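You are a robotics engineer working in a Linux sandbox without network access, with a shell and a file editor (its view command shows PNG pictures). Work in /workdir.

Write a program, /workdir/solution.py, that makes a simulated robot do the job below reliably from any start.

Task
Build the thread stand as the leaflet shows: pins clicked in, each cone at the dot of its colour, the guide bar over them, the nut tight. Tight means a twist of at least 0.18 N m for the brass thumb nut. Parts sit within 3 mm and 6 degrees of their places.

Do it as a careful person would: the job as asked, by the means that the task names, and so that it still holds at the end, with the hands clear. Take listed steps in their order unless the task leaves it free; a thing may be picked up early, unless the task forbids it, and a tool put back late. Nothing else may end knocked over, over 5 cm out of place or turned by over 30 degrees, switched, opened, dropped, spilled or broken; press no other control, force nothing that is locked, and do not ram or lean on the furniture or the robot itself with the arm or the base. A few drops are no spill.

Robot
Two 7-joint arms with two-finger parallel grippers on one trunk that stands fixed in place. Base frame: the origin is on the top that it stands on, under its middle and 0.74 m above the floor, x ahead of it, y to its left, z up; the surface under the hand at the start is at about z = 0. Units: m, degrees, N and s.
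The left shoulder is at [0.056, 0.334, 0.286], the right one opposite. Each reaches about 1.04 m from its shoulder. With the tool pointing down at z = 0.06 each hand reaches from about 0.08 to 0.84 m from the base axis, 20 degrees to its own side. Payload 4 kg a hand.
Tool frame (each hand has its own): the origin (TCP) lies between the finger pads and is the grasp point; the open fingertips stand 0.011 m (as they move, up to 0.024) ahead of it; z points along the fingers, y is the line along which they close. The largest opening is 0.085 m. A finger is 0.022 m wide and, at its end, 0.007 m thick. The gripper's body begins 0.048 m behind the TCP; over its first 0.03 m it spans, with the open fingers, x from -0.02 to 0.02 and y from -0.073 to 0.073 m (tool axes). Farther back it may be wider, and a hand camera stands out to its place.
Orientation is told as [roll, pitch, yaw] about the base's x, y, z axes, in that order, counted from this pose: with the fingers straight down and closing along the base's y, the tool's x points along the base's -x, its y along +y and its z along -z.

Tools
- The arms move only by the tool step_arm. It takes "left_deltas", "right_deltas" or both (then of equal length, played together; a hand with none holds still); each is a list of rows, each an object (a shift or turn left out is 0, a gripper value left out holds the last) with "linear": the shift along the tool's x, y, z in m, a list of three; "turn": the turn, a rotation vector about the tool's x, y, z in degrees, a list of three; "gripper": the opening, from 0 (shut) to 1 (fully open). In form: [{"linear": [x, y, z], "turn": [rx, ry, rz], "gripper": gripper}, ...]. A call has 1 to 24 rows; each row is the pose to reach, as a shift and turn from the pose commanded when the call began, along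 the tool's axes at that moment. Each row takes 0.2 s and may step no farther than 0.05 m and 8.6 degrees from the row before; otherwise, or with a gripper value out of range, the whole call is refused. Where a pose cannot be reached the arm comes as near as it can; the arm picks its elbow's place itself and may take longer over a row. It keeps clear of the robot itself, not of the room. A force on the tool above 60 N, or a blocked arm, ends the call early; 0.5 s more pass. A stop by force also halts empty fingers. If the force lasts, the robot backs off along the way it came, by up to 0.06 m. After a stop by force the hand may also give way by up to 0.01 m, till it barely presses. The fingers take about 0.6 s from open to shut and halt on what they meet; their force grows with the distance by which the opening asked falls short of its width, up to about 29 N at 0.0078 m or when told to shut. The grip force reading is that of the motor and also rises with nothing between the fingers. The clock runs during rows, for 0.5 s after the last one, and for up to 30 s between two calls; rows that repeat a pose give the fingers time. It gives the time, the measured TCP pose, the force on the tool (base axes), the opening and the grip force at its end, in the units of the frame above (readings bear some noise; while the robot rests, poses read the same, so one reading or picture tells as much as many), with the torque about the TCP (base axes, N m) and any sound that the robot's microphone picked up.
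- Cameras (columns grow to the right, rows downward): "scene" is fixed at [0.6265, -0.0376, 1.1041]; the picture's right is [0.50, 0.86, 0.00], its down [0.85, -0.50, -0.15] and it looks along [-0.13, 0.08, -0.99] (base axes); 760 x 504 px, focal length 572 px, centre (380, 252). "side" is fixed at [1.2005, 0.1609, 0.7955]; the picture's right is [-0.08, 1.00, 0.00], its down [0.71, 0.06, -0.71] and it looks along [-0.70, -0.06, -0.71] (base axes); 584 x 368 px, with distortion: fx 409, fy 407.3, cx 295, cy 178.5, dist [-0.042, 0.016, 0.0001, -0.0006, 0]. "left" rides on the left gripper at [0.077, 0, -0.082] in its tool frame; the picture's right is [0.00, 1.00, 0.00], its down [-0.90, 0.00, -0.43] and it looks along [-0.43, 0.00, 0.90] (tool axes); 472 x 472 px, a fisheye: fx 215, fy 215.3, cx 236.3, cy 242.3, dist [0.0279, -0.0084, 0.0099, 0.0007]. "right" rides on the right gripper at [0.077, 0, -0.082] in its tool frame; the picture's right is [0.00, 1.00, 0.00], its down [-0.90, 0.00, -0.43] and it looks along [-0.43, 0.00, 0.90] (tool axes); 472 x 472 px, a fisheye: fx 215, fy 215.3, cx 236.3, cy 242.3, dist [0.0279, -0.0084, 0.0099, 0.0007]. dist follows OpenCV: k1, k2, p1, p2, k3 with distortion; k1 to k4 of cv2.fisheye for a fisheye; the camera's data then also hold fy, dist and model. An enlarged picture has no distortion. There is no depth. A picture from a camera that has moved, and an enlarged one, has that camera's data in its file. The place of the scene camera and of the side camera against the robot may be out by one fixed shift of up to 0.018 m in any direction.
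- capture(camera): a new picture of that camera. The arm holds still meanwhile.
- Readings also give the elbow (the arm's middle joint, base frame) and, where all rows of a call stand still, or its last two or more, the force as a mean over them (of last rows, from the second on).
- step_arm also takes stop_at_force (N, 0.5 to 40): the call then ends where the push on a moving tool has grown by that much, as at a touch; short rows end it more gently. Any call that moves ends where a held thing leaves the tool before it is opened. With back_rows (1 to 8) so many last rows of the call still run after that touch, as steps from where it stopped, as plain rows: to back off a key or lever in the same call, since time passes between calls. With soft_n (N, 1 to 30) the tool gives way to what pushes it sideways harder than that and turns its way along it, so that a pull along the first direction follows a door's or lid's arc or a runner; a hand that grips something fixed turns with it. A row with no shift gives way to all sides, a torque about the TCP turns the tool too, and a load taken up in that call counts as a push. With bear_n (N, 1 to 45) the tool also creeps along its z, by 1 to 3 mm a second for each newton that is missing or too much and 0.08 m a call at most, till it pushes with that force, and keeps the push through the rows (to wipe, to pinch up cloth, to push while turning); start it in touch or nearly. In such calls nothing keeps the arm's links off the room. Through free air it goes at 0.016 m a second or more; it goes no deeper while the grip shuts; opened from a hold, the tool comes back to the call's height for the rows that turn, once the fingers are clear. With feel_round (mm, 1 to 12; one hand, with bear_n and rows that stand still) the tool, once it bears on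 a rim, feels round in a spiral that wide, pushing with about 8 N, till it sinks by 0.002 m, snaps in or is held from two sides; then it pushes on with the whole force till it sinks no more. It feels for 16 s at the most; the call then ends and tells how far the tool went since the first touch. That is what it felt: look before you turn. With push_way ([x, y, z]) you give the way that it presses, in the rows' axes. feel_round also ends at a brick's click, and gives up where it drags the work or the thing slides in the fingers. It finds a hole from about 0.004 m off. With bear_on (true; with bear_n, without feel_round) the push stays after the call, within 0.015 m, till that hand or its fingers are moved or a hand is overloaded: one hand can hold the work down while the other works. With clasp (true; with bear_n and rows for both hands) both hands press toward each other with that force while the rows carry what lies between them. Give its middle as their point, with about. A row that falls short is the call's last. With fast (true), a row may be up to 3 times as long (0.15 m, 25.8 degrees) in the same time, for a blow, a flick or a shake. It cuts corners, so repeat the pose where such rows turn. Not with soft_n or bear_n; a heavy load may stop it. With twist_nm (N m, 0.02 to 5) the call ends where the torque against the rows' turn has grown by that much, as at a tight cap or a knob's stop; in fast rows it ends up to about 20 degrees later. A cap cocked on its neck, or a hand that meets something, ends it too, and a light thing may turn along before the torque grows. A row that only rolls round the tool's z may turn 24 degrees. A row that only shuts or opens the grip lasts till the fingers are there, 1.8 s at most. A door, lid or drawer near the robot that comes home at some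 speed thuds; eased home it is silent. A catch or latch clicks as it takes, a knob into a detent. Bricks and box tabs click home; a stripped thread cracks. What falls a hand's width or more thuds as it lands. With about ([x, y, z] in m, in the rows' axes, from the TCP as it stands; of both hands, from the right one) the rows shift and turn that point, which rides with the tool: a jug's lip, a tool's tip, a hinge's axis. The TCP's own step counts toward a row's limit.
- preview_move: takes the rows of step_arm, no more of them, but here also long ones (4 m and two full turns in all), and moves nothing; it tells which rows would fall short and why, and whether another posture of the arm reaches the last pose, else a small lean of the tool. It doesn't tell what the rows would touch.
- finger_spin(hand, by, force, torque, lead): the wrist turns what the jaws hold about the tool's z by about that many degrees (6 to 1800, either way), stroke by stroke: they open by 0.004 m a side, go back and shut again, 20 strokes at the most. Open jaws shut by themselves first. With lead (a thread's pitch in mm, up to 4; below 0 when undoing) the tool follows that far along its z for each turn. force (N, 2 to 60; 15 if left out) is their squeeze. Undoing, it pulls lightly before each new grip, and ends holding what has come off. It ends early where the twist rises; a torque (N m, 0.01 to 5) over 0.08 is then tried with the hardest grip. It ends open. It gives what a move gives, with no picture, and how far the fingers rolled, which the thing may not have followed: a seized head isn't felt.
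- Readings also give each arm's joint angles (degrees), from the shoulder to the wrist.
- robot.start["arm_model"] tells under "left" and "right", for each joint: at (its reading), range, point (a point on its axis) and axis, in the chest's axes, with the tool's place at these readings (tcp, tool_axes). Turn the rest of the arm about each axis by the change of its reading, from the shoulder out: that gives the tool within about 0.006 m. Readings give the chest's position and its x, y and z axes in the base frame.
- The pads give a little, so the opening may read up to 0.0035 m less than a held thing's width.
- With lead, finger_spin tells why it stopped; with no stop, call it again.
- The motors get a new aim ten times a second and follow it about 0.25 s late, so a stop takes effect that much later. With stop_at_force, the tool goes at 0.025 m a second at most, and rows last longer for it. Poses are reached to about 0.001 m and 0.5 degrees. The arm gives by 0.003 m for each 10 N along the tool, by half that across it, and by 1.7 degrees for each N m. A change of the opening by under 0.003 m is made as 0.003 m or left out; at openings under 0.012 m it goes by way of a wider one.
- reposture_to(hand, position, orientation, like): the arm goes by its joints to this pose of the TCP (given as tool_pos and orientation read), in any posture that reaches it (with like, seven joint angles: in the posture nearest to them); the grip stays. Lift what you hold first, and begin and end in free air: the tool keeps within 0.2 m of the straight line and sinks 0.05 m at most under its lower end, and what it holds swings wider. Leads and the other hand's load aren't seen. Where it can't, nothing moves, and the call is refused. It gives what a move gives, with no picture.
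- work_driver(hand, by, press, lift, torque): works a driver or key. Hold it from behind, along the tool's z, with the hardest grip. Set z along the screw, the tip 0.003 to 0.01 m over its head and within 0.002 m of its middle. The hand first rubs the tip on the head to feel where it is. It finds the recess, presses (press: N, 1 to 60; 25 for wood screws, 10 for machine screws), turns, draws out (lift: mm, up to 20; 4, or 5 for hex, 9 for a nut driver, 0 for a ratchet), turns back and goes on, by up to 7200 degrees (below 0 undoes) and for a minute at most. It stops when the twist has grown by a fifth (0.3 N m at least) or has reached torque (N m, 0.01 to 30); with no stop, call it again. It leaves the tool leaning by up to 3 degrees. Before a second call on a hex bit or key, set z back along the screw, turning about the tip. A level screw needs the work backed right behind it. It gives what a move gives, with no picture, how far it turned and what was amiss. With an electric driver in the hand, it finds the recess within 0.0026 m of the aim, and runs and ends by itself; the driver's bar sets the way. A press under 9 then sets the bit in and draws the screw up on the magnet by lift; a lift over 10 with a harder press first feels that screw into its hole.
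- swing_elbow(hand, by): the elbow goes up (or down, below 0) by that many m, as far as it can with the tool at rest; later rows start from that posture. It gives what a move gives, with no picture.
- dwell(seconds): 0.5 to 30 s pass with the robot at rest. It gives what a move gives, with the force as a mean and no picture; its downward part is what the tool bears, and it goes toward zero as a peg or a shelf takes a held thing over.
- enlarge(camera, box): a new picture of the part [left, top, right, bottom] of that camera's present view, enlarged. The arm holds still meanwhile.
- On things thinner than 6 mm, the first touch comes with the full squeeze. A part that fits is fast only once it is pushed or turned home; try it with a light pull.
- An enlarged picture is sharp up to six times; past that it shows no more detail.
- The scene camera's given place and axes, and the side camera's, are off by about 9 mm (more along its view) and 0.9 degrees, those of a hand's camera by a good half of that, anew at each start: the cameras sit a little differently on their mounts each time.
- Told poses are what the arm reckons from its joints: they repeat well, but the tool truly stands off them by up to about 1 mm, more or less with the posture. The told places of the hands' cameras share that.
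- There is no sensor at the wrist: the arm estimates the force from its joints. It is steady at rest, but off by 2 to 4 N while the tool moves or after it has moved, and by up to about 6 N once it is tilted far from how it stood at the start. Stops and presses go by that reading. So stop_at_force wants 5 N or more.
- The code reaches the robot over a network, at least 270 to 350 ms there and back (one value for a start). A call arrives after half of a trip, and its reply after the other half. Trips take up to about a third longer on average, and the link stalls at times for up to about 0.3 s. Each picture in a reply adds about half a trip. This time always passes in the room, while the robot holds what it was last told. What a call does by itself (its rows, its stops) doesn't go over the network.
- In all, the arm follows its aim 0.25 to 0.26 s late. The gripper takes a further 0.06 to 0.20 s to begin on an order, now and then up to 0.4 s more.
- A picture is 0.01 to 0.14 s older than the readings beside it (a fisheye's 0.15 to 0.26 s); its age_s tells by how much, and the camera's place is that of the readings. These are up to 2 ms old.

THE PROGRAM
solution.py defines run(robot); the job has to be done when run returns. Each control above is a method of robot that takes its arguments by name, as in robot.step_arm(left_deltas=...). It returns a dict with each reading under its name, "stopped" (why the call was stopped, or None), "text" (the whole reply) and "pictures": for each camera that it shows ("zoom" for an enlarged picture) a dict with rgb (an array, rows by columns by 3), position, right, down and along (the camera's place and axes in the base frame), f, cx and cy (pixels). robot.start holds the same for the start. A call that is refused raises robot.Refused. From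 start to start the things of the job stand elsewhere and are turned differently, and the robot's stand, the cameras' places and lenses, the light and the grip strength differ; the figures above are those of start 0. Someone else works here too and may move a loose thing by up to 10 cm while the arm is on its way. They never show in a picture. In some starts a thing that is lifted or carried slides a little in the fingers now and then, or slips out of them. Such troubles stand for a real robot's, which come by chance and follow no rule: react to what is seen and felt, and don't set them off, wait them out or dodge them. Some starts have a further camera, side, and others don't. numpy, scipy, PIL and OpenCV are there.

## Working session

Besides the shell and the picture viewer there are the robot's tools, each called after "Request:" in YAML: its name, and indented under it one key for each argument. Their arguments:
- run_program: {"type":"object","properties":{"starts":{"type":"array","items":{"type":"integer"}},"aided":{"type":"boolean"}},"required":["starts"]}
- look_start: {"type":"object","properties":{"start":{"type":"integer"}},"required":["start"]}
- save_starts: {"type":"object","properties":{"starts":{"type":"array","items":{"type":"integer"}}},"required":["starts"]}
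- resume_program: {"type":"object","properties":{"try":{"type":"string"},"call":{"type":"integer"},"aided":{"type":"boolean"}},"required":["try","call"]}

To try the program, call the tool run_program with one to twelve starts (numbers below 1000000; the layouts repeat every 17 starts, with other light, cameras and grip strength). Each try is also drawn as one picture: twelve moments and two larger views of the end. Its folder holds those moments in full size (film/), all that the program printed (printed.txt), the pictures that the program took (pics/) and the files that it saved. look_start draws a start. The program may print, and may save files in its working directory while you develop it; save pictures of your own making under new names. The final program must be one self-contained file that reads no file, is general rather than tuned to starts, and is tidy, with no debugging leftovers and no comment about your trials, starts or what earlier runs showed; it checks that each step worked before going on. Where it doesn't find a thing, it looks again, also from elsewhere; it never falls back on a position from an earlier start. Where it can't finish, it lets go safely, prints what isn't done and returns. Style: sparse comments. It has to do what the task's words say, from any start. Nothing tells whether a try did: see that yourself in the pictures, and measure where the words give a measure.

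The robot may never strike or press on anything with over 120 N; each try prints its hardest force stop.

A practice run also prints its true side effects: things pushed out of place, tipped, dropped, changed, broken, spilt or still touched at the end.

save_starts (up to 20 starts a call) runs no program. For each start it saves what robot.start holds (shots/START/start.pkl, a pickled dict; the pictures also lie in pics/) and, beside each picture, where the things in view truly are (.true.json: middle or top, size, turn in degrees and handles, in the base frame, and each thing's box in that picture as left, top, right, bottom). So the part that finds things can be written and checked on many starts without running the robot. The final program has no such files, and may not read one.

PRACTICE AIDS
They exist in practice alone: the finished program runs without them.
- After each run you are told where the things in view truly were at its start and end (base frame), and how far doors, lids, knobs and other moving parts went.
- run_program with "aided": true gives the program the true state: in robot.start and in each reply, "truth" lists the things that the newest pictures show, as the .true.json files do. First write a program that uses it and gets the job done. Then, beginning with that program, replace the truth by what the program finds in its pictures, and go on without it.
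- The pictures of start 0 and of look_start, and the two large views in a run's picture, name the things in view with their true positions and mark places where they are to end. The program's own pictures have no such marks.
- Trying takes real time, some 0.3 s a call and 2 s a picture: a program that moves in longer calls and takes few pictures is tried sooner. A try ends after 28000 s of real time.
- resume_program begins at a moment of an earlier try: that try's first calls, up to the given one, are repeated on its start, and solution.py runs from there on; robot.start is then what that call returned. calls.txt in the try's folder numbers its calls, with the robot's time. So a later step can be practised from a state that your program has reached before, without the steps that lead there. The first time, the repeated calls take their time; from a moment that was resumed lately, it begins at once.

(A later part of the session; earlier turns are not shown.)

```bash
cd /workdir && cat src/d_arm.py src/e_cell.py
```

```text
FULL_OPEN = 0.085
TRUNK_RADIUS = 0.06


def split(pose):
    """Yaw and lean of a tool pose."""
    return heading(pose.R[:, 1]) - 90, math.degrees(math.atan2(pose.R[2, 0], -pose.R[2, 2]))


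class Arm:
    def __init__(self, cell, hand):
        self.cell, self.hand = cell, hand
        self.kin = Kinematics(cell.reply, hand)
        self.wide = View(cell.reply["pictures"][hand])
        self.mounts = [self.pose.inv() * self.wide.told]
        self.mount = self.mounts[0]
        self.correction = np.zeros(6)
        self.calibrated = False
        self.held, self.width = None, 0.0
        self.commanded, self.agreed = self.pose, 1

    def reading(self, name):
        return np.array(self.cell.reply[f"{self.hand}_{name}"], float)

    @property
    def pose(self):
        turn = Rotation.from_euler("xyz", self.reading("orientation"), degrees=True)
        return Pose(self.reading("tool_pos"), turn.as_matrix() @ TOOL_DOWN)

    @property
    def opening(self):
        return float(np.clip(self.reading("opening"), 0, FULL_OPEN))

    def bearing(self, point):
        return heading(np.array(point[:2]) - self.kin.shoulder[:2])

    def balls(self, pose=None, fingers_only=False):
        balls = hand_balls(self.opening)
        balls = balls[balls[:, 2] > -0.08] if fingers_only else balls
        balls[:, :3] = (pose or self.pose)(balls[:, :3])
        return balls

    def clearance(self, poses, opening=None, skip=(), load=True):
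        """For each pose, the least distance of the hand and its load from anything else."""
        balls = hand_balls(self.opening if opening is None else opening)
        if self.held and load:
            carried = self.held.part.balls.copy()
            carried[:, :3] = self.held.local(carried[:, :3])
            balls = np.vstack([balls, carried])
        points = np.array([pose(balls[:, :3]) for pose in poses])
        gaps = np.minimum(points[..., 2], np.hypot(points[..., 0], points[..., 1]) - TRUNK_RADIUS)
        gaps = np.minimum(gaps, self.cell.unknown_distance(points))
        low, high = points.min((0, 1)) - 0.1, points.max((0, 1)) + 0.1
        for thing in self.cell.things:
            at, size = thing.pose.p, max(thing.part.radius, thing.part.top)
            if thing is not self.held and thing not in skip and (at > low - size).all() and (at < high + size).all():
                gaps = np.minimum(gaps, thing.distance(points))
        for other in self.cell.arms:
            if other is not self and np.linalg.norm(points[:, 0] - other.pose.p, axis=1).min() < 0.45:
                for *centre, radius in other.balls():
                    gaps = np.minimum(gaps, np.linalg.norm(points - centre, axis=-1) - radius)
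        return (gaps - balls[:, 3]).min(1)

    def margin(self, pose):
        return self.kin.margin(self.kin.solve(pose))

    def track(self, asked=None):
        """Rows count from the commanded pose, about which the readings scatter."""
        shift, turn = self.pose.gap(asked) if asked else (1, 0)
        self.agreed = min(self.agreed + 1, 4) if shift < 1.4 * MM and turn < 1 else 1
        self.commanded = (asked or self.pose).toward(self.pose, 1 / self.agreed)

    def act(self, name, **arguments):
        reply = self.cell.call(name, hand=self.hand, **arguments)
        self.track()
        return reply

    def play(self, poses, opening=None, **options):
        """Runs through the poses, a row each; True unless the robot stopped it."""
        for first in range(0, len(poses), 24):
            batch = poses[first:first + 24]
            steps = [self.commanded.inv() * pose for pose in batch]
            rows = [{"linear": step.p.round(6).tolist(), "turn": turn_of(step.R).round(4).tolist()} for step in steps]
            if opening is not None:
                rows[0]["gripper"] = float(np.clip(opening / FULL_OPEN, 0, 1))
            stopped = self.cell.call("step_arm", **{f"{self.hand}_deltas": rows}, **options)["stopped"]
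            if any(any(row["linear"] + row["turn"]) for row in rows) or options:
                self.track(None if stopped or "bear_n" in options else batch[-1])
            if self.held and self.opening < 0.5 * self.width:
                thing, self.held = self.held, None
                thing.put(upright([*thing.pose.p[:2], 0]))
                raise Trouble(f"the {thing} slipped out of the fingers")
            if stopped:
                return False
        return True

    def slide(self, goal, step=0.02, **options):
        """A straight move."""
        start = self.commanded
        shift, turn = start.gap(goal)
        count = max(1, math.ceil(shift / step), math.ceil(turn / 7))
        return self.play([start.toward(goal, k / count) for k in range(1, count + 1)], **options)

    def reach(self, goal, step=0.02):
        """A straight move through free air, repeated if it falls short."""
        for _ in range(3):
            if self.slide(goal, step) and self.pose.gap(goal)[0] < 1.4 * MM and self.pose.gap(goal)[1] < 1:
                return
        raise Trouble(f"the {self.hand} arm did not get there")

    def bear(self, force, rows=5, **options):
        down = self.commanded.R.T @ -UP
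        return self.play([self.commanded] * rows, bear_n=force, push_way=down.tolist(), **options)

    def grip(self, opening):
        self.play([self.commanded] * 2, opening)

    def route(self, goal, height, pull):
        """Up, across and down; pull draws the high part toward the middle of the arm's reach."""
        start = self.commanded
        (yaw0, lean0), (yaw1, lean1) = split(start), split(goal)
        yaw0 += 360 * math.floor((self.bearing(start.p) - yaw0) / 360 + 1)
        yaw1 += 360 * math.floor((self.bearing(goal.p) - yaw1) / 360 + 1)
        corners = [np.r_[start.p, yaw0, lean0], np.r_[goal.p, yaw1, lean1]]
        if height:
            above = [np.r_[c[:2], max(c[2], height), c[3:]] for c in corners]
            for corner in above:
                outward = corner[:2] - self.kin.shoulder[:2]
                corner[:2] -= unit(outward) * pull * np.sign(np.linalg.norm(outward) - 0.45)
            corners[1:1] = above
        corners = np.array(corners)
        legs = np.diff(corners, axis=0)
        rows = np.maximum(np.linalg.norm(legs[:, :3], axis=1) / (0.03 if self.held else 0.042),
                          np.hypot(legs[:, 3], legs[:, 4]) / 7.5)
        marks = np.r_[0, np.cumsum(rows + 1e-6)]
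        ramp = np.r_[0.3, 0.65, np.ones(max(0, math.ceil(marks[-1] - 1.9))), 0.65, 0.3]
        at = np.cumsum(ramp) / ramp.sum() * marks[-1]
        path = np.array([np.interp(at, marks, column) for column in corners.T]).T
        return [tool_pose(row[:3], row[3], row[4]) for row in path[:-1]] + [goal]

    def travel(self, goal, opening=None):
        """Goes through free air by the lowest clear route."""
        wide = max(self.opening, opening or 0)
        ends = self.clearance([self.pose, goal], wide)
        low = min(self.pose.p[2], goal.p[2])
        best = None
        for pull, height in itertools.product((0, 0.05, 0.1), [0, *np.arange(low + 0.03, 0.56, 0.03)]):
            path = self.route(goal, height, pull)
            way = np.array([[np.linalg.norm(pose.p - end.p) for end in (self.pose, goal)] for pose in path])
            wanted = np.minimum(self.cell.berth, (ends - 2 * MM + 0.12 * np.maximum(way - 0.03, 0)).min(1))
            lack = (wanted - self.clearance(path, wide)).max()
            if (best is None or lack < best[0]) and min(map(self.margin, path)) >= min(2, self.margin(self.pose) - 1):
                best = lack, path
                if lack <= 0:
                    break
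        if best is None or best[0] > 0.6 * self.cell.berth:
            raise Trouble(f"the {self.hand} arm has no clear route")
        if not self.play(best[1] + [goal], opening):
            raise Trouble(f"the {self.hand} arm was stopped on its way")
        self.raise_elbow()
        if self.pose.gap(goal)[0] > 0.03 or self.pose.gap(goal)[1] > 15:
            raise Trouble(f"the {self.hand} arm did not get there")
        if self.agreed == 1:
            self.reach(goal)

    def raise_elbow(self):
        """Returns the elbow to the top, which the plans assume."""
        joints = self.kin.solve(self.pose)
        if joints is not None and np.linalg.norm(self.kin.forward(joints)[1][3] - self.reading("elbow")) > 0.06:
            self.act("swing_elbow", by=0.3)

    @property
    def park_pose(self):
        bearing = 55 * np.sign(self.kin.shoulder[1])
        return tool_pose([*(self.kin.shoulder + rot(UP, bearing) @ [0.4, 0, 0])[:2], 0.44], bearing + 180)

    def park(self):
        goal = self.park_pose
        if self.pose.gap(goal)[0] < 0.02:
            return
        if self.pose.p[2] < 0.4:
            outward = self.pose.p[:2] - self.kin.shoulder[:2]
            spot = self.kin.shoulder[:2] + unit(outward) * np.clip(np.linalg.norm(outward), 0.3, 0.55)
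            bearing = self.bearing(spot)
            self.travel(tool_pose([*spot, 0.42], bearing + np.clip((split(self.pose)[0] - bearing) % 360, 30, 330)))
        orientation = Rotation.from_matrix(goal.R @ TOOL_DOWN).as_euler("xyz", degrees=True)
        self.act("reposture_to", position=goal.p.tolist(), orientation=orientation.tolist(),
                 like=self.kin.solve(goal).tolist())

    def preview(self, pose):
        """The view that the camera would have from a tool pose, without its picture."""
        self.wide.camera, self.wide.balls = (pose * self.mount).nudged(self.correction), self.balls(pose, True)
        return self.wide

    def look(self, points, border=0.012):
        """An enlarged picture of these points from the hand's camera."""
        wide, points = self.preview(self.pose), np.atleast_2d(points)
        pad = wide.picture["f"] * border / np.linalg.norm(points - wide.camera.p, axis=1).min()
        picture = self.cell.enlarge(self.hand, wide, wide.project(points), pad)
        if len(self.mounts) < 30:
            self.mounts.append(self.pose.inv() * picture_pose(picture))
            turns = Rotation.from_matrix([m.R for m in self.mounts])
            self.mount = Pose(np.median([m.p for m in self.mounts], axis=0), turns.mean().as_matrix())
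        view = View(picture, self.correction, wide.balls)
        view.tool = view.told * self.mount.inv()
        return view

    def aim(self, point, distance, yaw, lean):
        """The tool pose from which the camera looks straight at a point."""
        pose = tool_pose(point, yaw, lean)
        return pose.moved(-pose.R @ self.mount([0, 0, distance]))


KIT = {BASE: 1, BAR: 1, CONE: 4, HOLDER: 3, BLOCK: 1, NUT: 1}
BASE_MARKS = np.array([*HOLES, *DOTS, SOCKET])
SCENE_TILES = ((0.45, 0.12), (0.25, -0.1), (0.68, 0.34), (0.25, 0.25), (0.6, -0.1), (0.55, 0.5), (0.8, 0.1))
SWEEP = ((0.45, 0.15), (0.25, 0.25), (0.45, 0.4), (0.7, 0.5), (0.7, 0.25), (0.55, -0.05), (0.3, -0.2), (0.2, 0.0))


class Cell:
    """The robot and what is known of the table."""

    def __init__(self, robot):
        self.robot, self.reply = robot, robot.start
        self.scene = View(robot.start["pictures"]["scene"])
        self.things, self.ground, self.fence = [], [], None
        self.berth = 0.06
        self.heard = ""
        self.dot_votes = []
        self.arms = [Arm(self, hand) for hand in HANDS]

    def call(self, name, **arguments):
        try:
            reply = getattr(self.robot, name)(**arguments)
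        except self.robot.Refused as refusal:
            raise Trouble(f"{name} was refused: {refusal}") from None
        if "left_tool_pos" in reply:
            self.reply = reply
            self.heard += "".join(line for line in reply["text"].splitlines() if line.startswith("heard"))
        return reply

    def enlarge(self, camera, wide, pixels, pad):
        size = np.array(wide.rgb.shape[1::-1])
        low, high = pixels.min(0) - pad, pixels.max(0) + pad
        half = np.minimum(size * max(((high - low) / size).max(), 1 / 6), size) / 2
        middle = np.clip((low + high) / 2, half, size - half)
        box = np.r_[middle - half, middle + half].round().astype(int).tolist()
        return self.call("enlarge", camera=camera, box=box)["pictures"]["zoom"]

    def all(self, part):
        return [thing for thing in self.things if thing.part is part]

    @property
    def base(self):
        return self.all(BASE)[0]

    def others(self, thing):
        return [other for other in self.things if other is not thing]

    def note_ground(self):
        self.ground += [thing.pose(thing.part.middle)[:2] for thing in self.things]
        self.ground += [mark[:2] for base in self.all(BASE) for mark in base.pose(BASE_MARKS)]
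        self.fence = ConvexHull(self.ground, qhull_options="QJ").equations if len(self.ground) > 3 else None

    def unknown_distance(self, points):
        """Beyond the ground that the kit stands on, something as tall as the leaflet may be in the way."""
        if self.fence is None:
            return points[..., 2] - 0.27
        beyond = (points[..., :2] @ self.fence[:, :2].T + self.fence[:, 2]).max(-1)
        return np.maximum(points[..., 2] - 0.27, 0.87 * (0.06 + 0.55 * points[..., 2] - beyond))

    def lift_hands(self):
        rises = {arm: arm.pose.R.T @ UP * max(0, 0.42 - arm.pose.p[2]) for arm in self.arms}
        self.call("step_arm", **{f"{arm.hand}_deltas": [{"linear": (rise * k / 10).tolist()} for k in range(1, 11)]
                                 for arm, rise in rises.items()})
        for arm in self.arms:
            arm.track()
            arm.park()

    def make_way(self, arm):
        for other in self.arms:
            if other is not arm:
                other.park()

    def scene_view(self, centre, radius):
        scene = self.scene
        picture = self.enlarge("scene", scene, scene.project([centre]), radius / scene.pixel(centre))
        return View(picture, np.r_[(scene.told.inv() * scene.camera).p, 0, 0, 0])

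    def hand_view(self, centre, radius, arms):
        """A look down on a place from well above; None where no arm gets there."""
        options = [(arm, arm.aim(centre, 0.46, arm.bearing(centre) + turn, lean))
                   for arm in arms for turn in range(30, 360, 50) for lean in (22, 0, -12)]
        options = [(min(arm.margin(pose), 25) + 20 * arm.calibrated + split(pose)[1] / 3, arm, pose) for arm, pose in options
                   if arm.margin(pose) > 5 and arm.clearance([pose], FULL_OPEN)[0] > 0.03]
        if not options:
            return None
        _, arm, pose = max(options, key=lambda option: option[0])
        self.make_way(arm)
        arm.travel(pose, None if arm.held else FULL_OPEN)
        return arm.look(centre, radius)

    def views(self, near=None):
        """Looks from ever more places; gives the view and the middle and radius of what it covers."""
        busy = [arm for arm in self.arms if arm.held]
        if near is not None:
            near = np.r_[near[:2], 0.03]
            yield self.scene_view(near, 0.2), near, 0.16
            view = self.hand_view(near, 0.2, busy or self.arms)
            if view:
                yield view, near, 0.18
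        for arm in self.arms:
            if not arm.held:
                arm.park()
        for x, y in SCENE_TILES:
            yield self.scene_view(np.r_[x, y, 0.03], 0.24), np.r_[x, y, 0.03], 0.36
        for x, y in SWEEP:
            view = self.hand_view(np.r_[x, y, 0.03], 0.22, busy or self.arms)
            if view:
                yield view, np.r_[x, y, 0.03], 0.26

    def spot(self, view, part, centre, radius, known, foot=None):
        """Upright parts of a kind in a view, other than the known things."""
        if foot is None:
            foot = REST_TOP if part is BAR else 0.0
        found = []
        for fit in view.find(part, centre, radius, foot, known, 0.01 if part.radius > 0.05 else 3 * MM, most=8):
            apart_from = [thing for thing in known + found if getattr(thing.parent, "part", None) is not part]
            taken = any(thing.distance(fit.pose(part.middle)) < 0.008 for thing in apart_from)
            whole = not part.period or view.shows(fit.pose(part.balls[:, :3])).all()
            if fit.good(0.72, 0.35) and whole and not taken and looks_right(view, part, fit.pose):
                found.append(Thing(part, upright([*fit.pose.p[:2], foot], fit.pose.yaw)))
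                found[-1].colour = cone_colour(view, fit.pose) if part is CONE else None
        return found

    def survey(self):
        """Finds the kit."""
        for view, centre, radius in self.views():
            for part, count in KIT.items():
                lacking = count - len(self.all(part))
                found = self.spot(view, part, centre, radius, self.things)[:lacking] if lacking else []
                self.things += found
                if found and part is BLOCK:
                    self.things += [Thing(PIN, Pose(seat), found[0]) for seat in PIN_SEATS]
                    self.things += [Thing(MAST, Pose(MAST_SEAT), found[0])]
                    self.orient(view, found[0])
            self.note_ground()
            if all(len(self.all(part)) == count for part, count in KIT.items()):
                return

    def orient(self, view, block):
        """Tells the two ends of the block apart by what stands in it."""
        def support(pose):
            block.put(pose)
            riders = [thing for thing in self.things if thing.parent is block]
            slack = [2 * MM, 2 * MM, MM, 0.5, 0.5, 0]
            fits = [view.best_of(t.part, scatter(t.pose, [4 * MM, 4 * MM, 0, 0, 0, 0], [MM] * 6), slack, self.others(t), 2)
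                    for t in riders]
            return sum(fit.support * fit.seen for fit in fits)

        block.put(max([block.pose, block.pose * upright([0, 0, 0], 180)], key=support))

    def seek(self, thing):
        """Finds a thing that is no longer where it was."""
        for view, centre, radius in self.views(thing.pose.p):
            for found in self.spot(view, thing.part, centre, radius, self.others(thing)):
                if found.colour == thing.colour:
                    thing.put(found.pose)
                    if thing.part is BLOCK:
                        self.orient(view, thing)
                    return self.note_ground()
        raise Trouble(f"the {thing} is nowhere to be seen")

    def refind(self, arm, thing):
        """Finds a loose thing close to where it was, from where the hand is."""
        part, was = thing.part, thing.pose
        view = arm.look(thing.points, 0.025)
        yaws = was.yaw + np.arange(-7.5, 8, 2.5) if part.period else None
        for fit in view.find(part, was.p, 0.025, was.p[2], self.others(thing), yaws=yaws, most=3):
            if fit.good(0.65, 0.25) and (part is BASE or looks_right(view, part, fit.pose)):
                thing.put(upright([*fit.pose.p[:2], was.p[2]], fit.pose.yaw if part.period else was.yaw))
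                if part is CONE:
                    thing.colour = cone_colour(view, fit.pose)
                return True
        return False

    def calibrate(self, arm):
        """Finds how the hand's camera truly sits, from views of the base."""
        base, first = self.base, self.base.pose
        centre = base.pose([0, 0.014, PLATE_TOP])
        outward = centre[:2] - arm.kin.shoulder[:2]
        spot = arm.kin.shoulder[:2] + unit(outward) * np.clip(np.linalg.norm(outward), 0.36, 0.58)
        bearing = arm.bearing(spot)
        poses = [tool_pose([*spot, 0.29], bearing + turn) for turn in (180, 290)]
        poses += [tool_pose([*spot, 0.185], bearing + turn) for turn in (300, 180, 60)]
        poses += [tool_pose([*spot, 0.29], bearing + 70)]
        poses += [arm.aim(centre + rot(UP, bearing) @ [along, 0, 0], 0.33, bearing + turn, 22)
                  for along, turn in ((-0.06, 110), (0.07, 150))]
        sights = []
        for pose in poses:
            lifted = [pose.raised(rise) for rise in (0, 0.04, 0.08, 0.14)]
            lifted = [pose for pose in lifted if arm.margin(pose) > 4 and arm.clearance([pose], FULL_OPEN)[0] > 0.03]
            if not lifted:
                continue
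            arm.travel(lifted[0], FULL_OPEN)
            view = arm.look(base.pose(BASE_MARKS), 0.02 if sights else 0.045)
            yaws = base.pose.yaw + np.arange(-5, 6, 2.5)
            fits = view.find(BASE, base.pose.p, 0.045, 0, self.others(base), 8 * MM, yaws, most=2)
            if fits and fits[0].good():
                fit = view.fit(BASE, fits[0].pose, [0.01] * 3 + [2] * 3, 1.5 * MM, self.others(base))
                sights.append((view, view.project(fit.pose(BASE_MARKS))))
                base.put(upright([*fit.pose.p[:2], 0], fit.pose.yaw))
                if view.free(fit.pose(DOTS), Thing(BASE, fit.pose), self.others(base)).all():
                    self.dot_votes.append(tuple(dot_colours(view, fit.pose)))
        if len(sights) < 5:
            self.seek(base)
            raise Trouble("too few views of the base")

        def misses(x):
            marks = upright(x[6:9], math.degrees(x[9]))(BASE_MARKS)
            slips = x[10:].reshape(-1, 6)
            rows = [(lens(view.picture, view.told.nudged(x[:6] + slip).inv()(marks)) - pixels).ravel() / 0.1
                    for (view, pixels), slip in zip(sights, slips)]
            return np.concatenate([*rows, (slips / ([0.2 * MM] * 3 + [0.0005] * 3)).ravel(), x[:6] / 0.01, [x[8] / MM]])

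        guess = np.r_[arm.correction, base.pose.p, math.radians(base.pose.yaw), np.zeros(6 * len(sights))]
        x = least_squares(misses, guess, x_scale=1e-3).x
        if abs(x[10:].reshape(-1, 6)[:, :3]).max() > 1.2 * MM:
            raise Trouble("the views of the base disagree")
        base.put(upright(x[6:9], math.degrees(x[9])))
        if not any(other.calibrated for other in self.arms):
            shift = np.r_[(base.pose.p - first.p)[:2], 0]
            self.scene.camera = self.scene.camera.moved(shift)
            for thing in self.others(base):
                if thing.parent is None:
                    thing.put(thing.pose.moved(shift))
        arm.correction, arm.calibrated, self.berth = x[:6], True, 0.035
```

```bash
cd /workdir && cat src/f_job.py
```

```text
class Way:
    """How a part is handled, in mm: where the TCP holds it, its width there, how deep it enters."""

    def __init__(self, grip, width, entry, spins=range(0, 360, 20), leans=(0, -12, 12, -25, 25, -35, 35)):
        self.grip, self.width, self.entry = np.array(grip) * MM, width * MM, entry * MM
        self.spins, self.leans = spins, leans
        self.opening = self.width + 22 * MM


WAYS = {
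    PIN: Way((0, 0, 78), 10, 14),
    HOLDER: Way((0, 0, 38), 36, 76),
    CONE: Way((0, 0, 88), 44, 70.5),
    MAST: Way((0, 0, 218), 14, 28, range(0, 360, 90)),
    BAR: Way((0, -8, 22), 24, 20, (90, 270)),
    NUT: Way((0, 0, 26), 27.6, 10, leans=(0,)),
}
HOVER = 0.08
STEM = np.array([(0, 12, 10), (0, -72, 10)]) * MM
PECKS = np.array([(0, 0), (0, 0), (1, 0), (-1, 0), (0, 1), (0, -1), (1.8, 0), (-1.8, 0)]) * MM
TIGHT = 0.27


class Step:
    """A part and its seat on a host; the offset is in the host's frame."""

    def __init__(self, thing, host, offset, base):
        self.thing, self.host, self.offset, self.base = thing, host, np.array(offset), base
        self.way = WAYS[thing.part]

    @property
    def seat(self):
        return upright(self.host.pose(self.offset), self.base.pose.yaw)

    @property
    def mouth(self):
        return upright(self.host.pose(self.offset + UP * self.way.entry), self.base.pose.yaw)

    def spins(self):
        return range(0, 360, self.thing.part.period or 20)


class Job:
    def __init__(self, robot):
        self.cell = Cell(robot)
        self.arm = self.cell.arms[0]
        self.shunned = []
        self.steps, self.done = [], []

    def merit(self, arm, poses, opening, rise, skip=()):
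        """How good tool poses are for joint room and clearance; below 0 where they won't do."""
        margin = np.array([min(arm.margin(pose), arm.margin(pose.raised(rise))) for pose in poses])
        gap = arm.clearance(poses, opening, skip, load=False)
        shunned = np.array([sum(who is arm and pose.gap(bad)[0] < 0.05 and pose.gap(bad)[1] < 30
                                for who, bad in self.shunned) for pose in poses])
        merit = 100 + np.minimum(margin, 35) + np.minimum(gap, 0.02) * 1000 - 25 * shunned
        return np.where((margin > 3) & (gap > 0.5 * MM), merit, -999)

    def plan(self, step):
        """The arm and its pose on the part that suit both the taking and the setting."""
        thing, way, options = step.thing, step.way, []
        for arm, lean in itertools.product(self.cell.arms, way.leans):
            holds = [tool_pose(way.grip, spin, lean) for spin in way.spins]
            take = self.merit(arm, [thing.pose * hold for hold in holds], way.opening, HOVER, [thing])
            put = self.merit(arm, [step.seat * hold for hold in holds], way.opening, way.entry + 0.03, [thing])
            merit = take + (put if thing.part is BAR else put.max()) - 1.2 * abs(lean) + 25 * arm.calibrated
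            options.append((merit.max() + 10 * (arm is self.arm), arm, holds[merit.argmax()]))
        merit, arm, hold = max(options, key=lambda option: option[0])
        if merit < 0:
            raise Trouble(f"the {thing} is out of reach")
        return arm, hold

    def ready(self, arm):
        self.cell.make_way(arm)
        self.arm = arm
        if not arm.calibrated:
            self.cell.calibrate(arm)

    def sight(self, thing):
        """Finds the thing from above it; False if it is gone."""
        arm, cell = self.arm, self.cell
        if not cell.refind(arm, thing.parent or thing):
            return False
        if thing.parent:
            fit = arm.look(thing.points).fit(thing.part, thing.pose, [2 * MM, 2 * MM, 0.5 * MM, 1, 1, 1], 3 * MM,
                                             cell.others(thing))
            if not fit.good(0.6, 0.2):
                return False
            thing.put(fit.pose, thing.parent)
        return True

    def fetch(self, step):
        thing, way, colour = step.thing, step.way, step.thing.colour
        for _ in range(5):
            arm, hold = self.plan(step)
            self.ready(arm)
            expected = thing.pose
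            arm.travel((expected * hold).raised(HOVER), way.opening)
            if not self.sight(thing):
                self.cell.seek(thing.parent or thing)
            elif apart(thing.part, expected, thing.pose) < 0.015:
                break
        else:
            raise Trouble(f"the {thing} could not be made out")
        if thing.colour != colour:
            raise Trouble(f"this is no {colour} cone")
        grasp = thing.pose * hold
        arm.reach(grasp.raised(HOVER - 0.015))
        if not arm.slide(grasp, 5 * MM, stop_at_force=10):
            raise Trouble(f"the hand met something on its way down to the {thing}")
        fit = arm.look(thing.points).fit(thing.part, thing.pose, [MM, MM, 0.4 * MM, 0.5, 0.5, 1], 2 * MM, self.cell.others(thing))
        if not fit.good(0.3, 0.1):
            raise Trouble(f"the {thing} is not between the fingers")
        arm.grip(0)
        if not -0.006 < arm.opening - way.width < 0.004:
            raise Trouble(f"the fingers did not close on the {thing}")
        thing.put(fit.pose if fit.good(0.5, 0.1) else thing.pose, arm)
        thing.local.p[1] -= thing.local(way.grip * [1, 1, 0.5])[1]
        arm.held, arm.width = thing, arm.opening
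        self.lift()

    def lift(self):
        """Draws the held part straight up until it is clear."""
        arm = self.arm
        poses = [arm.commanded.raised(rise) for rise in np.arange(0.03, 0.125, 0.01)]
        clear = [pose for pose in poses if min(t.distance(pose(arm.held.local(arm.held.part.balls[:, :3]))).min()
                                               for t in self.cell.others(arm.held)) > 0.008]
        if not arm.slide((clear or poses)[0], 0.01):
            raise Trouble(f"the {arm.held} was not lifted")

    def gauge(self):
        """Measures how the part lies in the hand."""
        arm, thing = self.arm, self.arm.held
        view = arm.look(thing.pose(STEM) if thing.part is BAR else thing.points, 0.015)
        slack = [MM, MM, MM, 1.5, 1.5, 1 if thing.part.period else 0]
        stay = view.fit(thing.part, view.tool * thing.local, slack, 2 * MM)
        pads = Pose([0, 0, 0.015])
        slides = [Pose(np.array([x, 0, z]) * MM, rot((0, 1, 0), turn)) for turn in sorted(np.arange(-15, 16, 1.5), key=abs)
                  for x in sorted(range(-6, 7), key=abs) for z in sorted(range(-12, 17), key=abs)]
        before, after = view.tool * pads, pads.inv() * thing.local
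        slid = view.best_of(thing.part, [before * slide * after for slide in slides], slack)
        fit = slid if slid.support > stay.support + 0.08 else stay
        if not fit.good(0.5, 0.2):
            raise Trouble(f"the {thing} can't be made out in the hand")
        thing.local = view.tool.inv() * fit.pose

    def vantage(self, step):
        """A pose beside the seat from which the camera sees it, and the spin of the part for it."""
        arm, thing, cell = self.arm, step.thing, self.cell
        goals = [step.mouth * upright([0, 0, 0], spin) * thing.local.inv() for spin in step.spins()]
        drop = step.seat.p - step.mouth.p
        merits = self.merit(arm, [goal.moved(drop) for goal in goals], step.way.opening, step.way.entry + 0.03)
        if merits.max() < 0:
            raise Trouble(f"the seat of the {thing} is out of reach")
        marks = np.vstack([cell.base.pose(BASE.edges[::5, :3]), step.mouth(circle(0, 0, 1, 6)[::3, :3])])
        weights = np.r_[BASE.edges[::5, 7] / BASE.edges[::5, 7].sum(), np.full(10, 0.1)]
        options = []
        for i in np.argsort(-merits)[:8]:
            back, side = rot(UP, split(goals[i])[0])[:, :2].T
            size = min(thing.part.radius, 0.03) + 0.008
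            for shift in (back * size, side * (size + 0.01), -side * (size + 0.01), -back * 0.08):
                pose = goals[i].moved(shift).raised(0.025)
                if merits[i] > 0 and arm.margin(pose) > 3 and arm.clearance([pose])[0] > 0.008:
                    blocking = cell.others(thing) + [Thing(thing.part, pose * thing.local)]
                    seen = arm.preview(pose).free(marks, cell.base, [t for t in blocking if t is not cell.base]) @ weights
                    options.append((merits[i] + 25 * seen - 100 * np.linalg.norm(shift), pose, step.spins()[i]))
        if not options:
            raise Trouble(f"there is no room over the seat of the {thing}")
        return max(options, key=lambda option: option[0])[1:]

    def survey_base(self):
        """Measures the base from where the hand is; False if it is gone."""
        arm, cell, base = self.arm, self.cell, self.cell.base

        def fit_base():
            view = arm.look(base.pose(BASE_MARKS), 0.03)
            return view.fit(BASE, base.pose, [3 * MM, 3 * MM, 0.7 * MM, 0, 0, 1], 3 * MM, cell.others(base))

        fit = fit_base()
        if not fit.good(0.7, 0.1):
            fit = fit_base() if cell.refind(arm, base) else fit
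        if not fit.good(0.6, 0.1):
            return False
        base.put(fit.pose)
        return True

    def survey_host(self, step):
        """Measures how the pin or mast that takes the part leans."""
        arm, cell, base, host = self.arm, self.cell, self.cell.base, step.host
        if host is not base:
            part = STUD if step.thing.part is NUT else host.part
            view = arm.look(step.mouth([[0, 0, 0], [0, 0, -0.02]]), 0.015)
            leans = scatter(host.pose, [0, 0, 0, 1.2, 1.2, 0], [0.15] * 6)
            fit = view.best_of(part, leans, [0.1 * MM, 0.1 * MM, 0.2 * MM, 0.5, 0.5, 0], cell.others(host), most=3)
            if fit.good(0.55, 0.15):
                host.put(fit.pose, base)

    def bring(self, step):
        """Carries the part to just over its seat; gives the tool's pose with the part at the mouth."""
        arm, thing = self.arm, step.thing
        for _ in range(4):
            pose, spin = self.vantage(step)
            expected = step.mouth.p
            arm.travel(pose)
            if not self.survey_base():
                self.cell.seek(self.cell.base)
            elif np.linalg.norm(step.mouth.p - expected) < 0.01:
                break
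        else:
            raise Trouble("the base could not be made out")
        self.survey_host(step)
        self.gauge()
        yaw = step.mouth.yaw + spin if thing.part.period else thing.pose.yaw
        goal = upright(step.mouth.p, yaw) * thing.local.inv()
        arm.reach(goal.raised(0.018))
        arm.reach(goal.raised(0.008))
        return goal

    def enter(self, step, goal):
        """Lowers the part until it is in its seat, trying round about where it meets the rim."""
        arm, thing = self.arm, step.thing

        def depth():
            return step.mouth.p[2] - thing.pose.p[2]

        for peck in PECKS:
            pose = goal.moved(rot(UP, split(goal)[0]) @ [*peck, 0])
            arm.reach(pose.raised(3 * MM), 4 * MM)
            arm.slide(pose.raised(-4.5 * MM), 1.3 * MM, stop_at_force=9)
            if depth() > 2.3 * MM:
                break
            arm.slide(arm.commanded.raised(3 * MM))
        else:
            arm.reach(goal.raised(MM))
            arm.bear(8, 3, feel_round=4)
            if depth() < 2.3 * MM:
                raise Trouble(f"the {thing} did not go in")
        if thing.part is NUT:
            return
        short = 5.5 * MM if thing.part is PIN else 2 * MM
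        for _ in range(3):
            home = arm.commanded.moved(step.seat.p - step.mouth.p + UP * (depth() - 1.5 * MM))
            arm.slide(home, 4 * MM, stop_at_force=10)
            if thing.part is BAR and depth() < step.way.entry - short:
                arm.bear(10, 3, feel_round=3)
            if depth() > step.way.entry - short:
                return
        raise Trouble(f"the {thing} jammed")

    def release(self, step):
        arm, thing = self.arm, step.thing
        arm.held = None
        arm.grip(step.way.opening)
        yaw = thing.pose.yaw
        if thing.part.period:
            yaw = step.seat.yaw + wrap(yaw - step.seat.yaw, thing.part.period)
        thing.put(upright(step.seat.p, yaw), self.cell.base)

    def withdraw(self):
        arm = self.arm
        rises = [rise for rise in (HOVER, 0.06, 0.045) if arm.margin(arm.pose.raised(rise)) > 2]
        arm.reach(arm.pose.raised((rises or [0.03])[0]))

    def click(self, step):
        """Presses a pin on its top with the shut fingers until it clicks."""
        arm, top = self.arm, step.thing.pose([0, 0, PIN.top])
        poses = [tool_pose(top, spin, lean) * Pose([0, 0, -fingertip(0)]) for lean in (0, -12, 12, -25, 25) for spin in range(0, 360, 20)]
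        merits = self.merit(arm, poses, 0, 0.03, [step.thing]) - [2 * abs(split(p)[1]) + p.gap(arm.pose)[1] / 20 for p in poses]
        pose = poses[merits.argmax()]
        arm.travel(pose.raised(0.025), 0)
        arm.slide(pose.raised(-MM), 2 * MM, stop_at_force=8)
        for force in (28, 38, 45, 45):
            if "snap" not in self.cell.heard:
                arm.bear(force)
        arm.reach(pose.raised(0.03))
        arm.grip(step.way.opening)
        arm.reach(pose.raised(0.05))

    def over_nut(self, step, place):
        """The tool's pose for the nut at a place, with room for the wrist to turn."""
        bearing = self.arm.bearing(place)
        return tool_pose(place + step.way.grip, bearing + np.clip((split(self.arm.pose)[0] - bearing) % 360, 60, 320))

    def tighten(self, step):
        """Runs the nut down and turns it until the wrist holds the twist."""
        arm, twist = self.arm, 0.0
        for _ in range(24):
            if twist < 0.07:
                snug = arm.act("finger_spin", by=900, lead=1.0, torque=0.25)["stopped"]
                arm.held = None
                if not snug:
                    height = max(arm.pose.p[2] - step.way.grip[2] - step.seat.p[2], 1.5 * MM)
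                    arm.reach(tool_pose(step.seat.raised(height)(step.way.grip), split(arm.pose)[0]))
                    continue
                arm.grip(step.way.opening)
            arm.reach(self.over_nut(step, step.seat.p))
            arm.grip(0)
            if abs(arm.opening - step.way.width) > 0.005:
                raise Trouble("the nut is not on the stud")
            arm.play([arm.commanded * upright([0, 0, 0], turn) for turn in (1, 2, 3, 4, 5, 6, 6)])
            loaded = arm.reading("ft_torque")[2]
            arm.grip(step.way.opening)
            twist = loaded - arm.reading("ft_torque")[2]
            if twist > TIGHT:
                return
        raise Trouble("the nut does not get tight")

    def nudge(self, way, place, direction, beyond):
        """Pushes the nut with one pad until it stands so far beyond a place, and eases off."""
        arm = self.arm
        poses = [tool_pose(place + way.grip, heading(direction) + turn) for turn in (90, 270)]
        pose = max(poses, key=lambda pose: min(arm.margin(pose), 25) - pose.gap(arm.pose)[1] / 30)
        arm.travel(pose.raised(0.04), way.opening)
        arm.reach(pose, 0.01)
        room = (arm.opening - way.width) / 2
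        arm.slide(pose.moved(direction * (room + beyond)), MM)
        arm.slide(pose.moved(direction * (room - 2 * MM)), 0.3 * MM)
        arm.reach(pose)
        self.withdraw()

    def straighten(self, bar, nut):
        """The bar's weight tips the mast in its socket; rocking it back moves its foot so that it stands upright."""
        for _ in range(6):
            self.survey_base()
            self.inspect(bar)
            true = self.cell.base.pose * Pose(SOCKET + UP * (SHOULDER - WAYS[MAST].entry))
            aside, back, _ = true.inv()(bar.thing.pose(BAR.middle / 2)) - BAR.middle / 2
            note('  errors', aside / MM, back / MM, wrap(bar.thing.pose.yaw - true.yaw))
            if math.hypot(aside, back) < 1.8 * MM:
                return
            if abs(aside) > 1.4 * MM:
                place = bar.thing.pose([0, 0, BAR.top])[:2] - true.R[:2, 0] * aside
                self.nudge(nut.way, np.r_[place, nut.seat.p[2]], -np.sign(aside) * true.R[:, 0], 0)
            else:
                self.nudge(nut.way, true([0, 0, BAR.top]), true.R[:, 1], 3.7 * MM)

    def inspect(self, step):
        """Checks by a picture that the part is in its seat."""
        thing = step.thing
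        view = self.arm.look(thing.points, 0.02)
        if thing.part is BAR:
            poses = scatter(thing.pose, [3 * MM, 3 * MM, 0, 3, 0, 6], [MM, MM, MM, 1.5, 1, 0.75])
            slack = [MM, MM, MM, 2, 2, 1]
        elif thing.part is NUT:
            poses, slack = scatter(thing.pose, [3 * MM, 3 * MM, 0, 0, 0, 0], [MM] * 6), [MM, MM, MM, 1, 1, 0]
        else:
            poses, slack = scatter(thing.pose, [0, 0, 6 * MM, 0, 0, 0], [MM] * 6), [0.3 * MM, 0.3 * MM, 2 * MM, 0.5, 0.5, 0.5]
        fit = view.best_of(thing.part, poses, slack, self.cell.others(thing), 3)
        if not fit.good(0.55, 0.2) or abs(fit.pose.p[2] - step.seat.p[2]) > 6 * MM:
            raise Trouble(f"the {thing} is not in its seat")
        if thing.part in (MAST, BAR, NUT):
            thing.put(fit.pose, self.cell.base)

    def fit_part(self, step):
        thing = step.thing
        if not self.arm.held:
            self.fetch(step)
        self.cell.heard = ""
        self.enter(step, self.bring(step))
        if thing.part is PIN and "snap" not in self.cell.heard:
            self.arm.bear(18)
        if thing.part is NUT:
            self.tighten(step)
        self.release(step)
        self.withdraw()
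        if thing.part is PIN and "snap" not in self.cell.heard:
            self.click(step)
        self.inspect(step)

    def recover(self, step):
        arm = self.arm
        if not arm.held:
            arm.grip(max(arm.opening, step.way.opening))
        self.withdraw()
        if step.thing.parent is self.cell.base:
            raise Trouble("seated but not seen")

    def mount(self, step):
        for _ in range(3):
            try:
                return self.fit_part(step)
            except Trouble as trouble:
                print(f"Trying again: {trouble}.")
                self.recover(step)
        raise Trouble(f"the {step.thing} could not be fitted")

    def prepare(self):
        cell = self.cell
        cell.lift_hands()
        cell.survey()
        self.ready(self.arm)
        base, pins, mast = cell.base, cell.all(PIN), cell.all(MAST)[0]
        cones = {cone.colour: cone for cone in cell.all(CONE)}
        dots = max(cell.dot_votes, key=cell.dot_votes.count)
        steps = [Step(pin, base, hole - UP * WAYS[PIN].entry, base) for pin, hole in zip(pins, HOLES)]
        steps += [Step(holder, pin, UP * WAYS[PIN].entry, base) for holder, pin in zip(cell.all(HOLDER), pins)]
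        steps += [Step(cones[dot], base, hole + UP * 5.5 * MM, base) for dot, hole in zip(dots, HOLES)]
        steps += [Step(mast, base, SOCKET - UP * WAYS[MAST].entry, base), Step(cell.all(BAR)[0], mast, UP * SHOULDER, base),
                  Step(cell.all(NUT)[0], mast, UP * (SHOULDER + BAR.top), base)]
        self.steps = steps

    def build(self):
        if not self.steps:
            self.prepare()
        while self.steps:
            self.mount(self.steps[0])
            self.done.append(self.steps.pop(0))
        self.straighten(*self.done[-2:])
        for arm in self.cell.arms:
            arm.park()


def run(robot):
    try:
        Job(robot).build()
    except Trouble as trouble:
        print("Not finished:", trouble)
```

```bash
cd /workdir && for f in dev/debug.py dev/lg.sh dev/mk.sh dev/mont.py dev/off.py dev/res.sh dev/sm.sh dev/sub.py dev/x5.py tmp/surv.py tmp/res.py; do echo "=== $f"; cat $f; done; ls runs runs/023* | head -60; nproc; free -g
```

```text
=== dev/debug.py


# ---- development only ----
import json, time, traceback, sys, functools
np.set_printoptions(precision=2, suppress=True, linewidth=200)
LOG = open('log.txt', 'w', buffering=1)
CALLS = [0]; CELL = [None]; DEPTH = [0]
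def note(*what):
    print(CALLS[0], f"{CELL[0].reply['time_s']:.0f}s" if CELL[0] else '', *[round(float(w), 3) if isinstance(w, float) else w for w in what], file=LOG)
_call = Cell.call
TRUTH = {}
def call(self, name, **k):
    CALLS[0] += 1; CELL[0] = self
    r = _call(self, name, **k)
    if 'left_tool_pos' in r:
        h = k.get('hand') or ('left' if 'left_deltas' in k else 'right')
        ex = [l.replace('the force on the tool changed by as much as was asked', 'FORCE')[:130].split('; the commanded')[0] for l in r['text'].split('\n') if not l.startswith(('time_s', 'left_', 'right_', 'chest', 'truth')) and 'joints allow' not in l]
        print('  c', CALLS[0], name[:9], h[0], len(k.get(h + '_deltas', [])), {a: b for a, b in k.items() if 'deltas' not in a and a not in ('hand', 'like', 'position', 'orientation', 'push_way')} or '',
              r[h + '_tool_pos'], r[h + '_orientation'], 'F', r[h + '_contact_force'], 'Tz', r[h + '_ft_torque'][2], 'o', r[h + '_opening'], round(r[h + '_finger_force']),
              'q', *[round(q) for q in r[h + '_joint angles']], ex or '', file=LOG)
    return r
Cell.call = call
def show(view, things, name, others=()):
    im = np.ascontiguousarray(view.picture['rgb'][..., ::-1]).copy()
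    for part, pose in things:
        e = part.edges_from(pose.inv()(view.camera.p)); P = pose(e[:, :3]); fr = view.free(P, Thing(part, pose), others)
        for u in view.project(P[fr]): cv2.circle(im, (int((u[0] - .5) * 16), int((u[1] - .5) * 16)), 9, (0, 255, 0), -1, cv2.LINE_AA, 4)
    cv2.imwrite(f'v{CALLS[0]:03d}_{name}.jpg', im)
def _vision(name):
    f = getattr(View, name)
    def g(self, part, first, *a, **k):
        DEPTH[0] += 1
        try: r = f(self, part, first, *a, **k)
        finally: DEPTH[0] -= 1
        if not DEPTH[0]:
            who = sys._getframe(1).f_code.co_name
            if who in ('<genexpr>', 'support'): who = 'gen'
            fits = r if isinstance(r, list) else [r]
            was = first[0] if isinstance(first, list) else first
            for x in fits[:1 if who != 'spot' else 4]:
                d = (x.pose.p - was.p) / MM if isinstance(was, Pose) else x.pose.p / MM if who == 'spot' else (x.pose.p - np.array(was)) / MM
                note('   ', who, name, part.name, d, turn_of(x.pose.R @ was.R.T) if isinstance(was, Pose) else round(x.pose.yaw, 1), 'sup', round(x.support, 2), 'seen', round(x.seen, 2))
            if not fits: note('   ', who, name, part.name, 'nothing')
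            if who != 'gen': show(self, [(part, x.pose) for x in fits[:1]], who + '_' + name[:3] + '_' + part.name[:4])
        return r
    setattr(View, name, g)
for _n in ('fit', 'find', 'best_of'): _vision(_n)
def _step(cls, name):
    f = getattr(cls, name)
    def g(self, *a, **k):
        what = [str(x.thing) if isinstance(x, Step) else str(x) if isinstance(x, Thing) else x.hand if isinstance(x, Arm) else '' for x in a]
        if name in ('mount', 'seek', 'click', 'recover', 'calibrate'): note('==' if name == 'mount' else '->', name, *what)
        try: r = f(self, *a, **k)
        except Trouble as t:
            if not getattr(t, 'told', 0): note('!! TROUBLE in', name, t); t.told = 1
            raise
        if name == 'plan': note('  plan', r[0].hand, np.round(split(a[0].thing.pose * r[1])), a[0].thing.pose.p / MM)
        if name == 'enter': note('  entered', (a[0].thing.pose.p - a[0].seat.p) / MM, round(a[0].thing.pose.tilt, 1), 'F', self.arm.reading('contact_force'))
        if name == 'calibrate': note('  calibrated', a[0].correction[:3] / MM, np.degrees(a[0].correction[3:]), self.base.pose.p / MM, self.base.pose.yaw, set(self.dot_votes))
        if name in ('survey', 'seek'):
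            for t in (self.things if name == 'survey' else a[:1]): note('  at', t, t.pose.p / MM, round(t.pose.yaw), 'tilt', round(t.pose.tilt))
        return r
    setattr(cls, name, g)
for _n in ('mount', 'plan', 'fetch', 'bring', 'enter', 'click', 'tighten', 'inspect', 'withdraw', 'recover', 'build'):
    if hasattr(Job, _n): _step(Job, _n)
for _n in ('survey', 'seek', 'calibrate'): _step(Cell, _n)

import pickle, types, io, os
_m = types.ModuleType(__name__); _m.__dict__.update(globals()); 
PARTS = {k: v for k, v in globals().items() if isinstance(v, Part)}
CLASSES = {k: v for k, v in globals().items() if isinstance(v, type) and v.__module__ == __name__}
class _P(pickle.Pickler):
    def persistent_id(self, o):
        if isinstance(o, Part): return ('part', next(k for k, v in PARTS.items() if v is o))
        if isinstance(o, type) and o.__module__ == __name__: return ('class', o.__name__)
        if o is CELL[0].robot: return ('robot', 0)
        if isinstance(o, Way) and o in WAYS.values(): return ('way', next(k for k, v in PARTS.items() if WAYS.get(v) is o))
def save_state(job):
    with open(f'state{CALLS[0]:04d}.pkl', 'wb') as f: _P(f).dump(job)
def load_state(path, robot):
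    class U(pickle.Unpickler):
        def persistent_load(self, p): return robot if p[0] == 'robot' else PARTS[p[1]] if p[0] == 'part' else WAYS[PARTS[p[1]]] if p[0] == 'way' else CLASSES[p[1]]
    job = U(open(path, 'rb')).load(); CELL[0] = job.cell; CALLS[0] = int(path[-8:-4]); return job
def _saving(name):
    f = getattr(Job, name)
    def g(self, *a, **k):
        try: save_state(self)
        except Exception as e: note('state not saved', repr(e))
        return f(self, *a, **k)
    setattr(Job, name, g)
_saving('mount'); _saving('recover')
=== dev/lg.sh
#!/bin/bash
# usage: lg.sh run from to   (compact call log)
awk -v a=$2 -v b=$3 '{n=($1=="c")?$2:$1} n+0>=a && n+0<=b' /workdir/runs/$1/log.txt | sed -E 's/ q( -?[0-9]+){7}//; s/step_arm/s/; s/stop_at_force/saf/; s/, /,/g; s/  +/ /g' | cut -c1-${4:-200}
=== dev/mk.sh
#!/bin/bash
cd /workdir; cat src/[a-z]_*.py > solution.py; for f in "$@"; do cat dev/$f.py >> solution.py; done; python3 -m py_compile solution.py
=== dev/mont.py
import sys,cv2,numpy as np
# usage: mont.py out cols cell files...
out,cols,cell=sys.argv[1],int(sys.argv[2]),int(sys.argv[3]); fs=sys.argv[4:]
ims=[cv2.imread(f) for f in fs]
hh=max(int(round(cell*i.shape[0]/i.shape[1])) for i in ims)
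rows=(len(ims)+cols-1)//cols
o=np.zeros((rows*hh,cols*cell,3),np.uint8)
for k,(im,f) in enumerate(zip(ims,fs)):
    h=int(round(cell*im.shape[0]/im.shape[1]))
    im=cv2.resize(im,(cell,h),interpolation=cv2.INTER_AREA if cell<im.shape[1] else cv2.INTER_CUBIC)
    lab=f.split('/')[-1][:-4]
    if 'start' in f: lab=f.split('start')[1].split('/')[0]+':'+lab
    cv2.putText(im,lab,(3,12),0,0.42,(0,0,0),3);cv2.putText(im,lab,(3,12),0,0.42,(0,255,255),1)
    o[k//cols*hh:k//cols*hh+h,k%cols*cell:k%cols*cell+cell]=im
cv2.imwrite(out,o)
=== dev/off.py
import sys,json,time,glob
for f in ('a_geom','b_parts','c_vision'): exec(open(f'/workdir/src/{f}.py').read())
sys.path.insert(0,'/workdir/tmp')
def load(f):
    d=json.load(open(f[:-4]+'.json')); d['rgb']=cv2.imread(f)[...,::-1].copy(); return d
def draw(im,v,part,pose,col=(0,255,0),others=(),s=1):
    e=part.edges_from(pose.inv()(v.camera.p)); P=pose(e[:,:3]); fr=v.free(P,Thing(part,pose),others)
    for u in v.project(P[fr]): cv2.circle(im,(int((u[0]*s-.5)*16),int((u[1]*s-.5)*16)),10,col,-1,cv2.LINE_AA,4)
=== dev/res.sh
#!/bin/bash
# usage: res.sh run call [extra dev files]
cd /workdir; r=$1; c=$2; shift 2; dev/mk.sh debug "$@"
cat >> solution.py <<EOT

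_Job = Job
def Job(robot):
    job = load_state('/workdir/runs/$r/state$(printf %04d $c).pkl', robot)
    if 'patch' in globals(): patch(job)
    return job
EOT
=== dev/sm.sh
#!/bin/bash
# summary of a batch: sm.sh 023
cd /workdir; for d in $(ls -d runs/$1_* | sort -t t -k3 -n); do echo "## $d $(grep -c '== mount' $d/log.txt) mounts; $(tail -1 $d/log.txt | cut -c1-10)"; grep -h '!!\|-> seek\|-> click\|calibrate right\|errors\|heard: [^s]\|left the\|state not' $d/log.txt | sed -E 's/ q( -?[0-9]+){7}//; s/  +/ /g' | cut -c1-${2:-220}; done
=== dev/sub.py
def sub(f, a, b):
    f={'A':'src/a_geom.py','B':'src/b_parts.py','C':'src/c_vision.py','D':'src/d_arm.py','E':'src/e_cell.py','J':'src/f_job.py'}.get(f,f)
    s=open(f).read(); assert s.count(a)==1, (f, a, s.count(a)); open(f,'w').write(s.replace(a,b))
=== dev/x5.py
def patch(job):
    bar, nut = job.done[-1], job.steps[-1]
    def build():
        arm = job.arm; job.cell.reply = job.cell.robot.start; arm.track()
        nut.thing.put(nut.seat, job.cell.base)
        for k in range(4):
            job.straighten(bar, nut)
            job.cell.call('dwell', seconds=15)
            job.straighten(bar, nut)
            if k == 3: break
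            note('== flick')
            arm.reach(job.over_nut(nut, nut.seat.p + [-0.001, (-0.003, 0.003, 0)[k], 0]), 0.01)
            arm.grip(0); arm.grip(0.05); job.withdraw()
    job.build = build
=== tmp/surv.py
import sys,json,glob,pickle
for f in ('a_geom','b_parts','c_vision','d_arm','e_cell'): exec(open(f'/workdir/src/{f}.py').read())
np.set_printoptions(precision=0, suppress=True, linewidth=200)
def load(f):
    d=json.load(open(f[:-4]+'.json')); d['rgb']=cv2.imread(f)[...,::-1].copy(); return d
for run in sys.argv[1:]:
    c=Cell.__new__(Cell); c.things=[];c.ground=[]
    pics=[load(f) for f in sorted(glob.glob(f'runs/{run}/pics/*_zoom.png'))[:8]]; pics=[p for p in pics if p['position'][2]>0.9]
    c.views=lambda: [(View(p),np.r_[t,0.03],0.36) for p,t in zip(pics,SCENE_TILES)]
    c.survey()
    print(run,len(pics),len(c.things),[(t.part.name,t.pose.p[:2]/MM,round(t.pose.yaw)) for t in c.things if t.part in (BAR,BLOCK,MAST)])
=== tmp/res.py
exec(open('/workdir/dev/off.py').read())
import re
np.set_printoptions(precision=2, suppress=True, linewidth=200)
def views(run, kind, part):
    log=open(f'runs/{run}/log.txt').read()
    m=re.search(r'calibrated \[(.*?)\] \[(.*?)\]',log); corr=np.r_[np.array(m[1].split(),float)*MM,np.radians(np.array(m[2].split(),float))]
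    enl=[l for l in open(f'runs/{run}/calls.txt') if 'enlarge' in l]
    pics=sorted(glob.glob(f'runs/{run}/pics/*_zoom.png'))
    nums=[int(re.findall(r'\d+',l)[0]) for l in enl]
    out=[]; at=None
    for l in log.split('\n'):
        m=re.search(r'plan \w+ \[.*?\] \[(.*?)\]',l)
        if m: at=np.array(m[1].split(),float)*MM
        m=re.match(r'(\d+) \d+s +refind find '+part.name+r' \[(.*?)\]',l)
        if m: out.append((View(load(pics[nums.index(int(m[1]))]),corr),at+np.array(m[2].split(),float)*MM))
    return out
def prof(v,pose,r,z,pol):
    e=circle(0,0,z,r,pol); e=e[v.free(pose(e[:,:3]),Thing(PART,pose),[])]
    if len(e)<8: return None
    P=pose(e[:,:3]); px=v.pixel(P.mean(0))
    f,n,ok=v.find_edges(P,e[:,3:6]@pose.R.T,e[:,6],1.2*MM/px)
    rad=unit(e[:,:3]*[1,1,0])
    dr=((v.project(pose(e[:,:3]+rad*MM))-v.project(P))*n).sum(1); dz=((v.project(pose(e[:,:3]+UP*MM))-v.project(P))*n).sum(1)
    d=((f-v.project(P))*n).sum(1)
    return np.c_[dr,dz,d][ok]*px/MM
for PART,circles in ((NUT,[(3.2,15,1),(13.8,15,0),(13.8,4.5,0)]),):
    vs=[x for run in ("016_start9",) for x in views(run,'refind',PART)]
    for r,z,pol in circles:
        rows=[]
        for v,p in vs:
            fit=v.fit(PART,Pose([*p[:2],0]),[2*MM,2*MM,0.1*MM,0,0,0],1.5*MM)
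            a=prof(v,fit.pose,r,z,pol)
            if a is not None: rows.append(a)
        a=np.vstack(rows); s=least_squares(lambda x:a[:,:2]@x-a[:,2],[0,0],loss='cauchy',f_scale=0.2)
        print(PART.name,r,z,'dr,dz',s.x,'mad',np.median(abs(s.fun)).round(2),'p80',np.percentile(abs(s.fun),80).round(2),len(a))
runs:
002_start1
003_start1
004_start0
006_start0
007_start14
007_start16
007_start2
007_start23
008_start0
009_start0
010_start0
011_start0
012_start0
013_start1
013_start2
014_start2
015_start3
015_start4
015_start5
015_start6
015_start7
015_start8
016_start3
016_start9
017_start9
018_start9
019_start9
020_start9
021_start9
022_start9
023_start10
023_start11
023_start12
023_start13
023_start15
023_start17
023_start18
023_start19
023_start20
023_start21

runs/023_start10:
calls.txt
film
film.png
log.txt
pics
printed.txt
solution.py
state0027.pkl
state0051.pkl
state0073.pkl
state0099.pkl
state0122.pkl
state0145.pkl
state0168.pkl
state0189.pkl
state0209.pkl
state0230.pkl
2
               total        used        free      shared  buff/cache   available
Mem:               3           0           3           0           0           3
Swap:              0           0           0
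```

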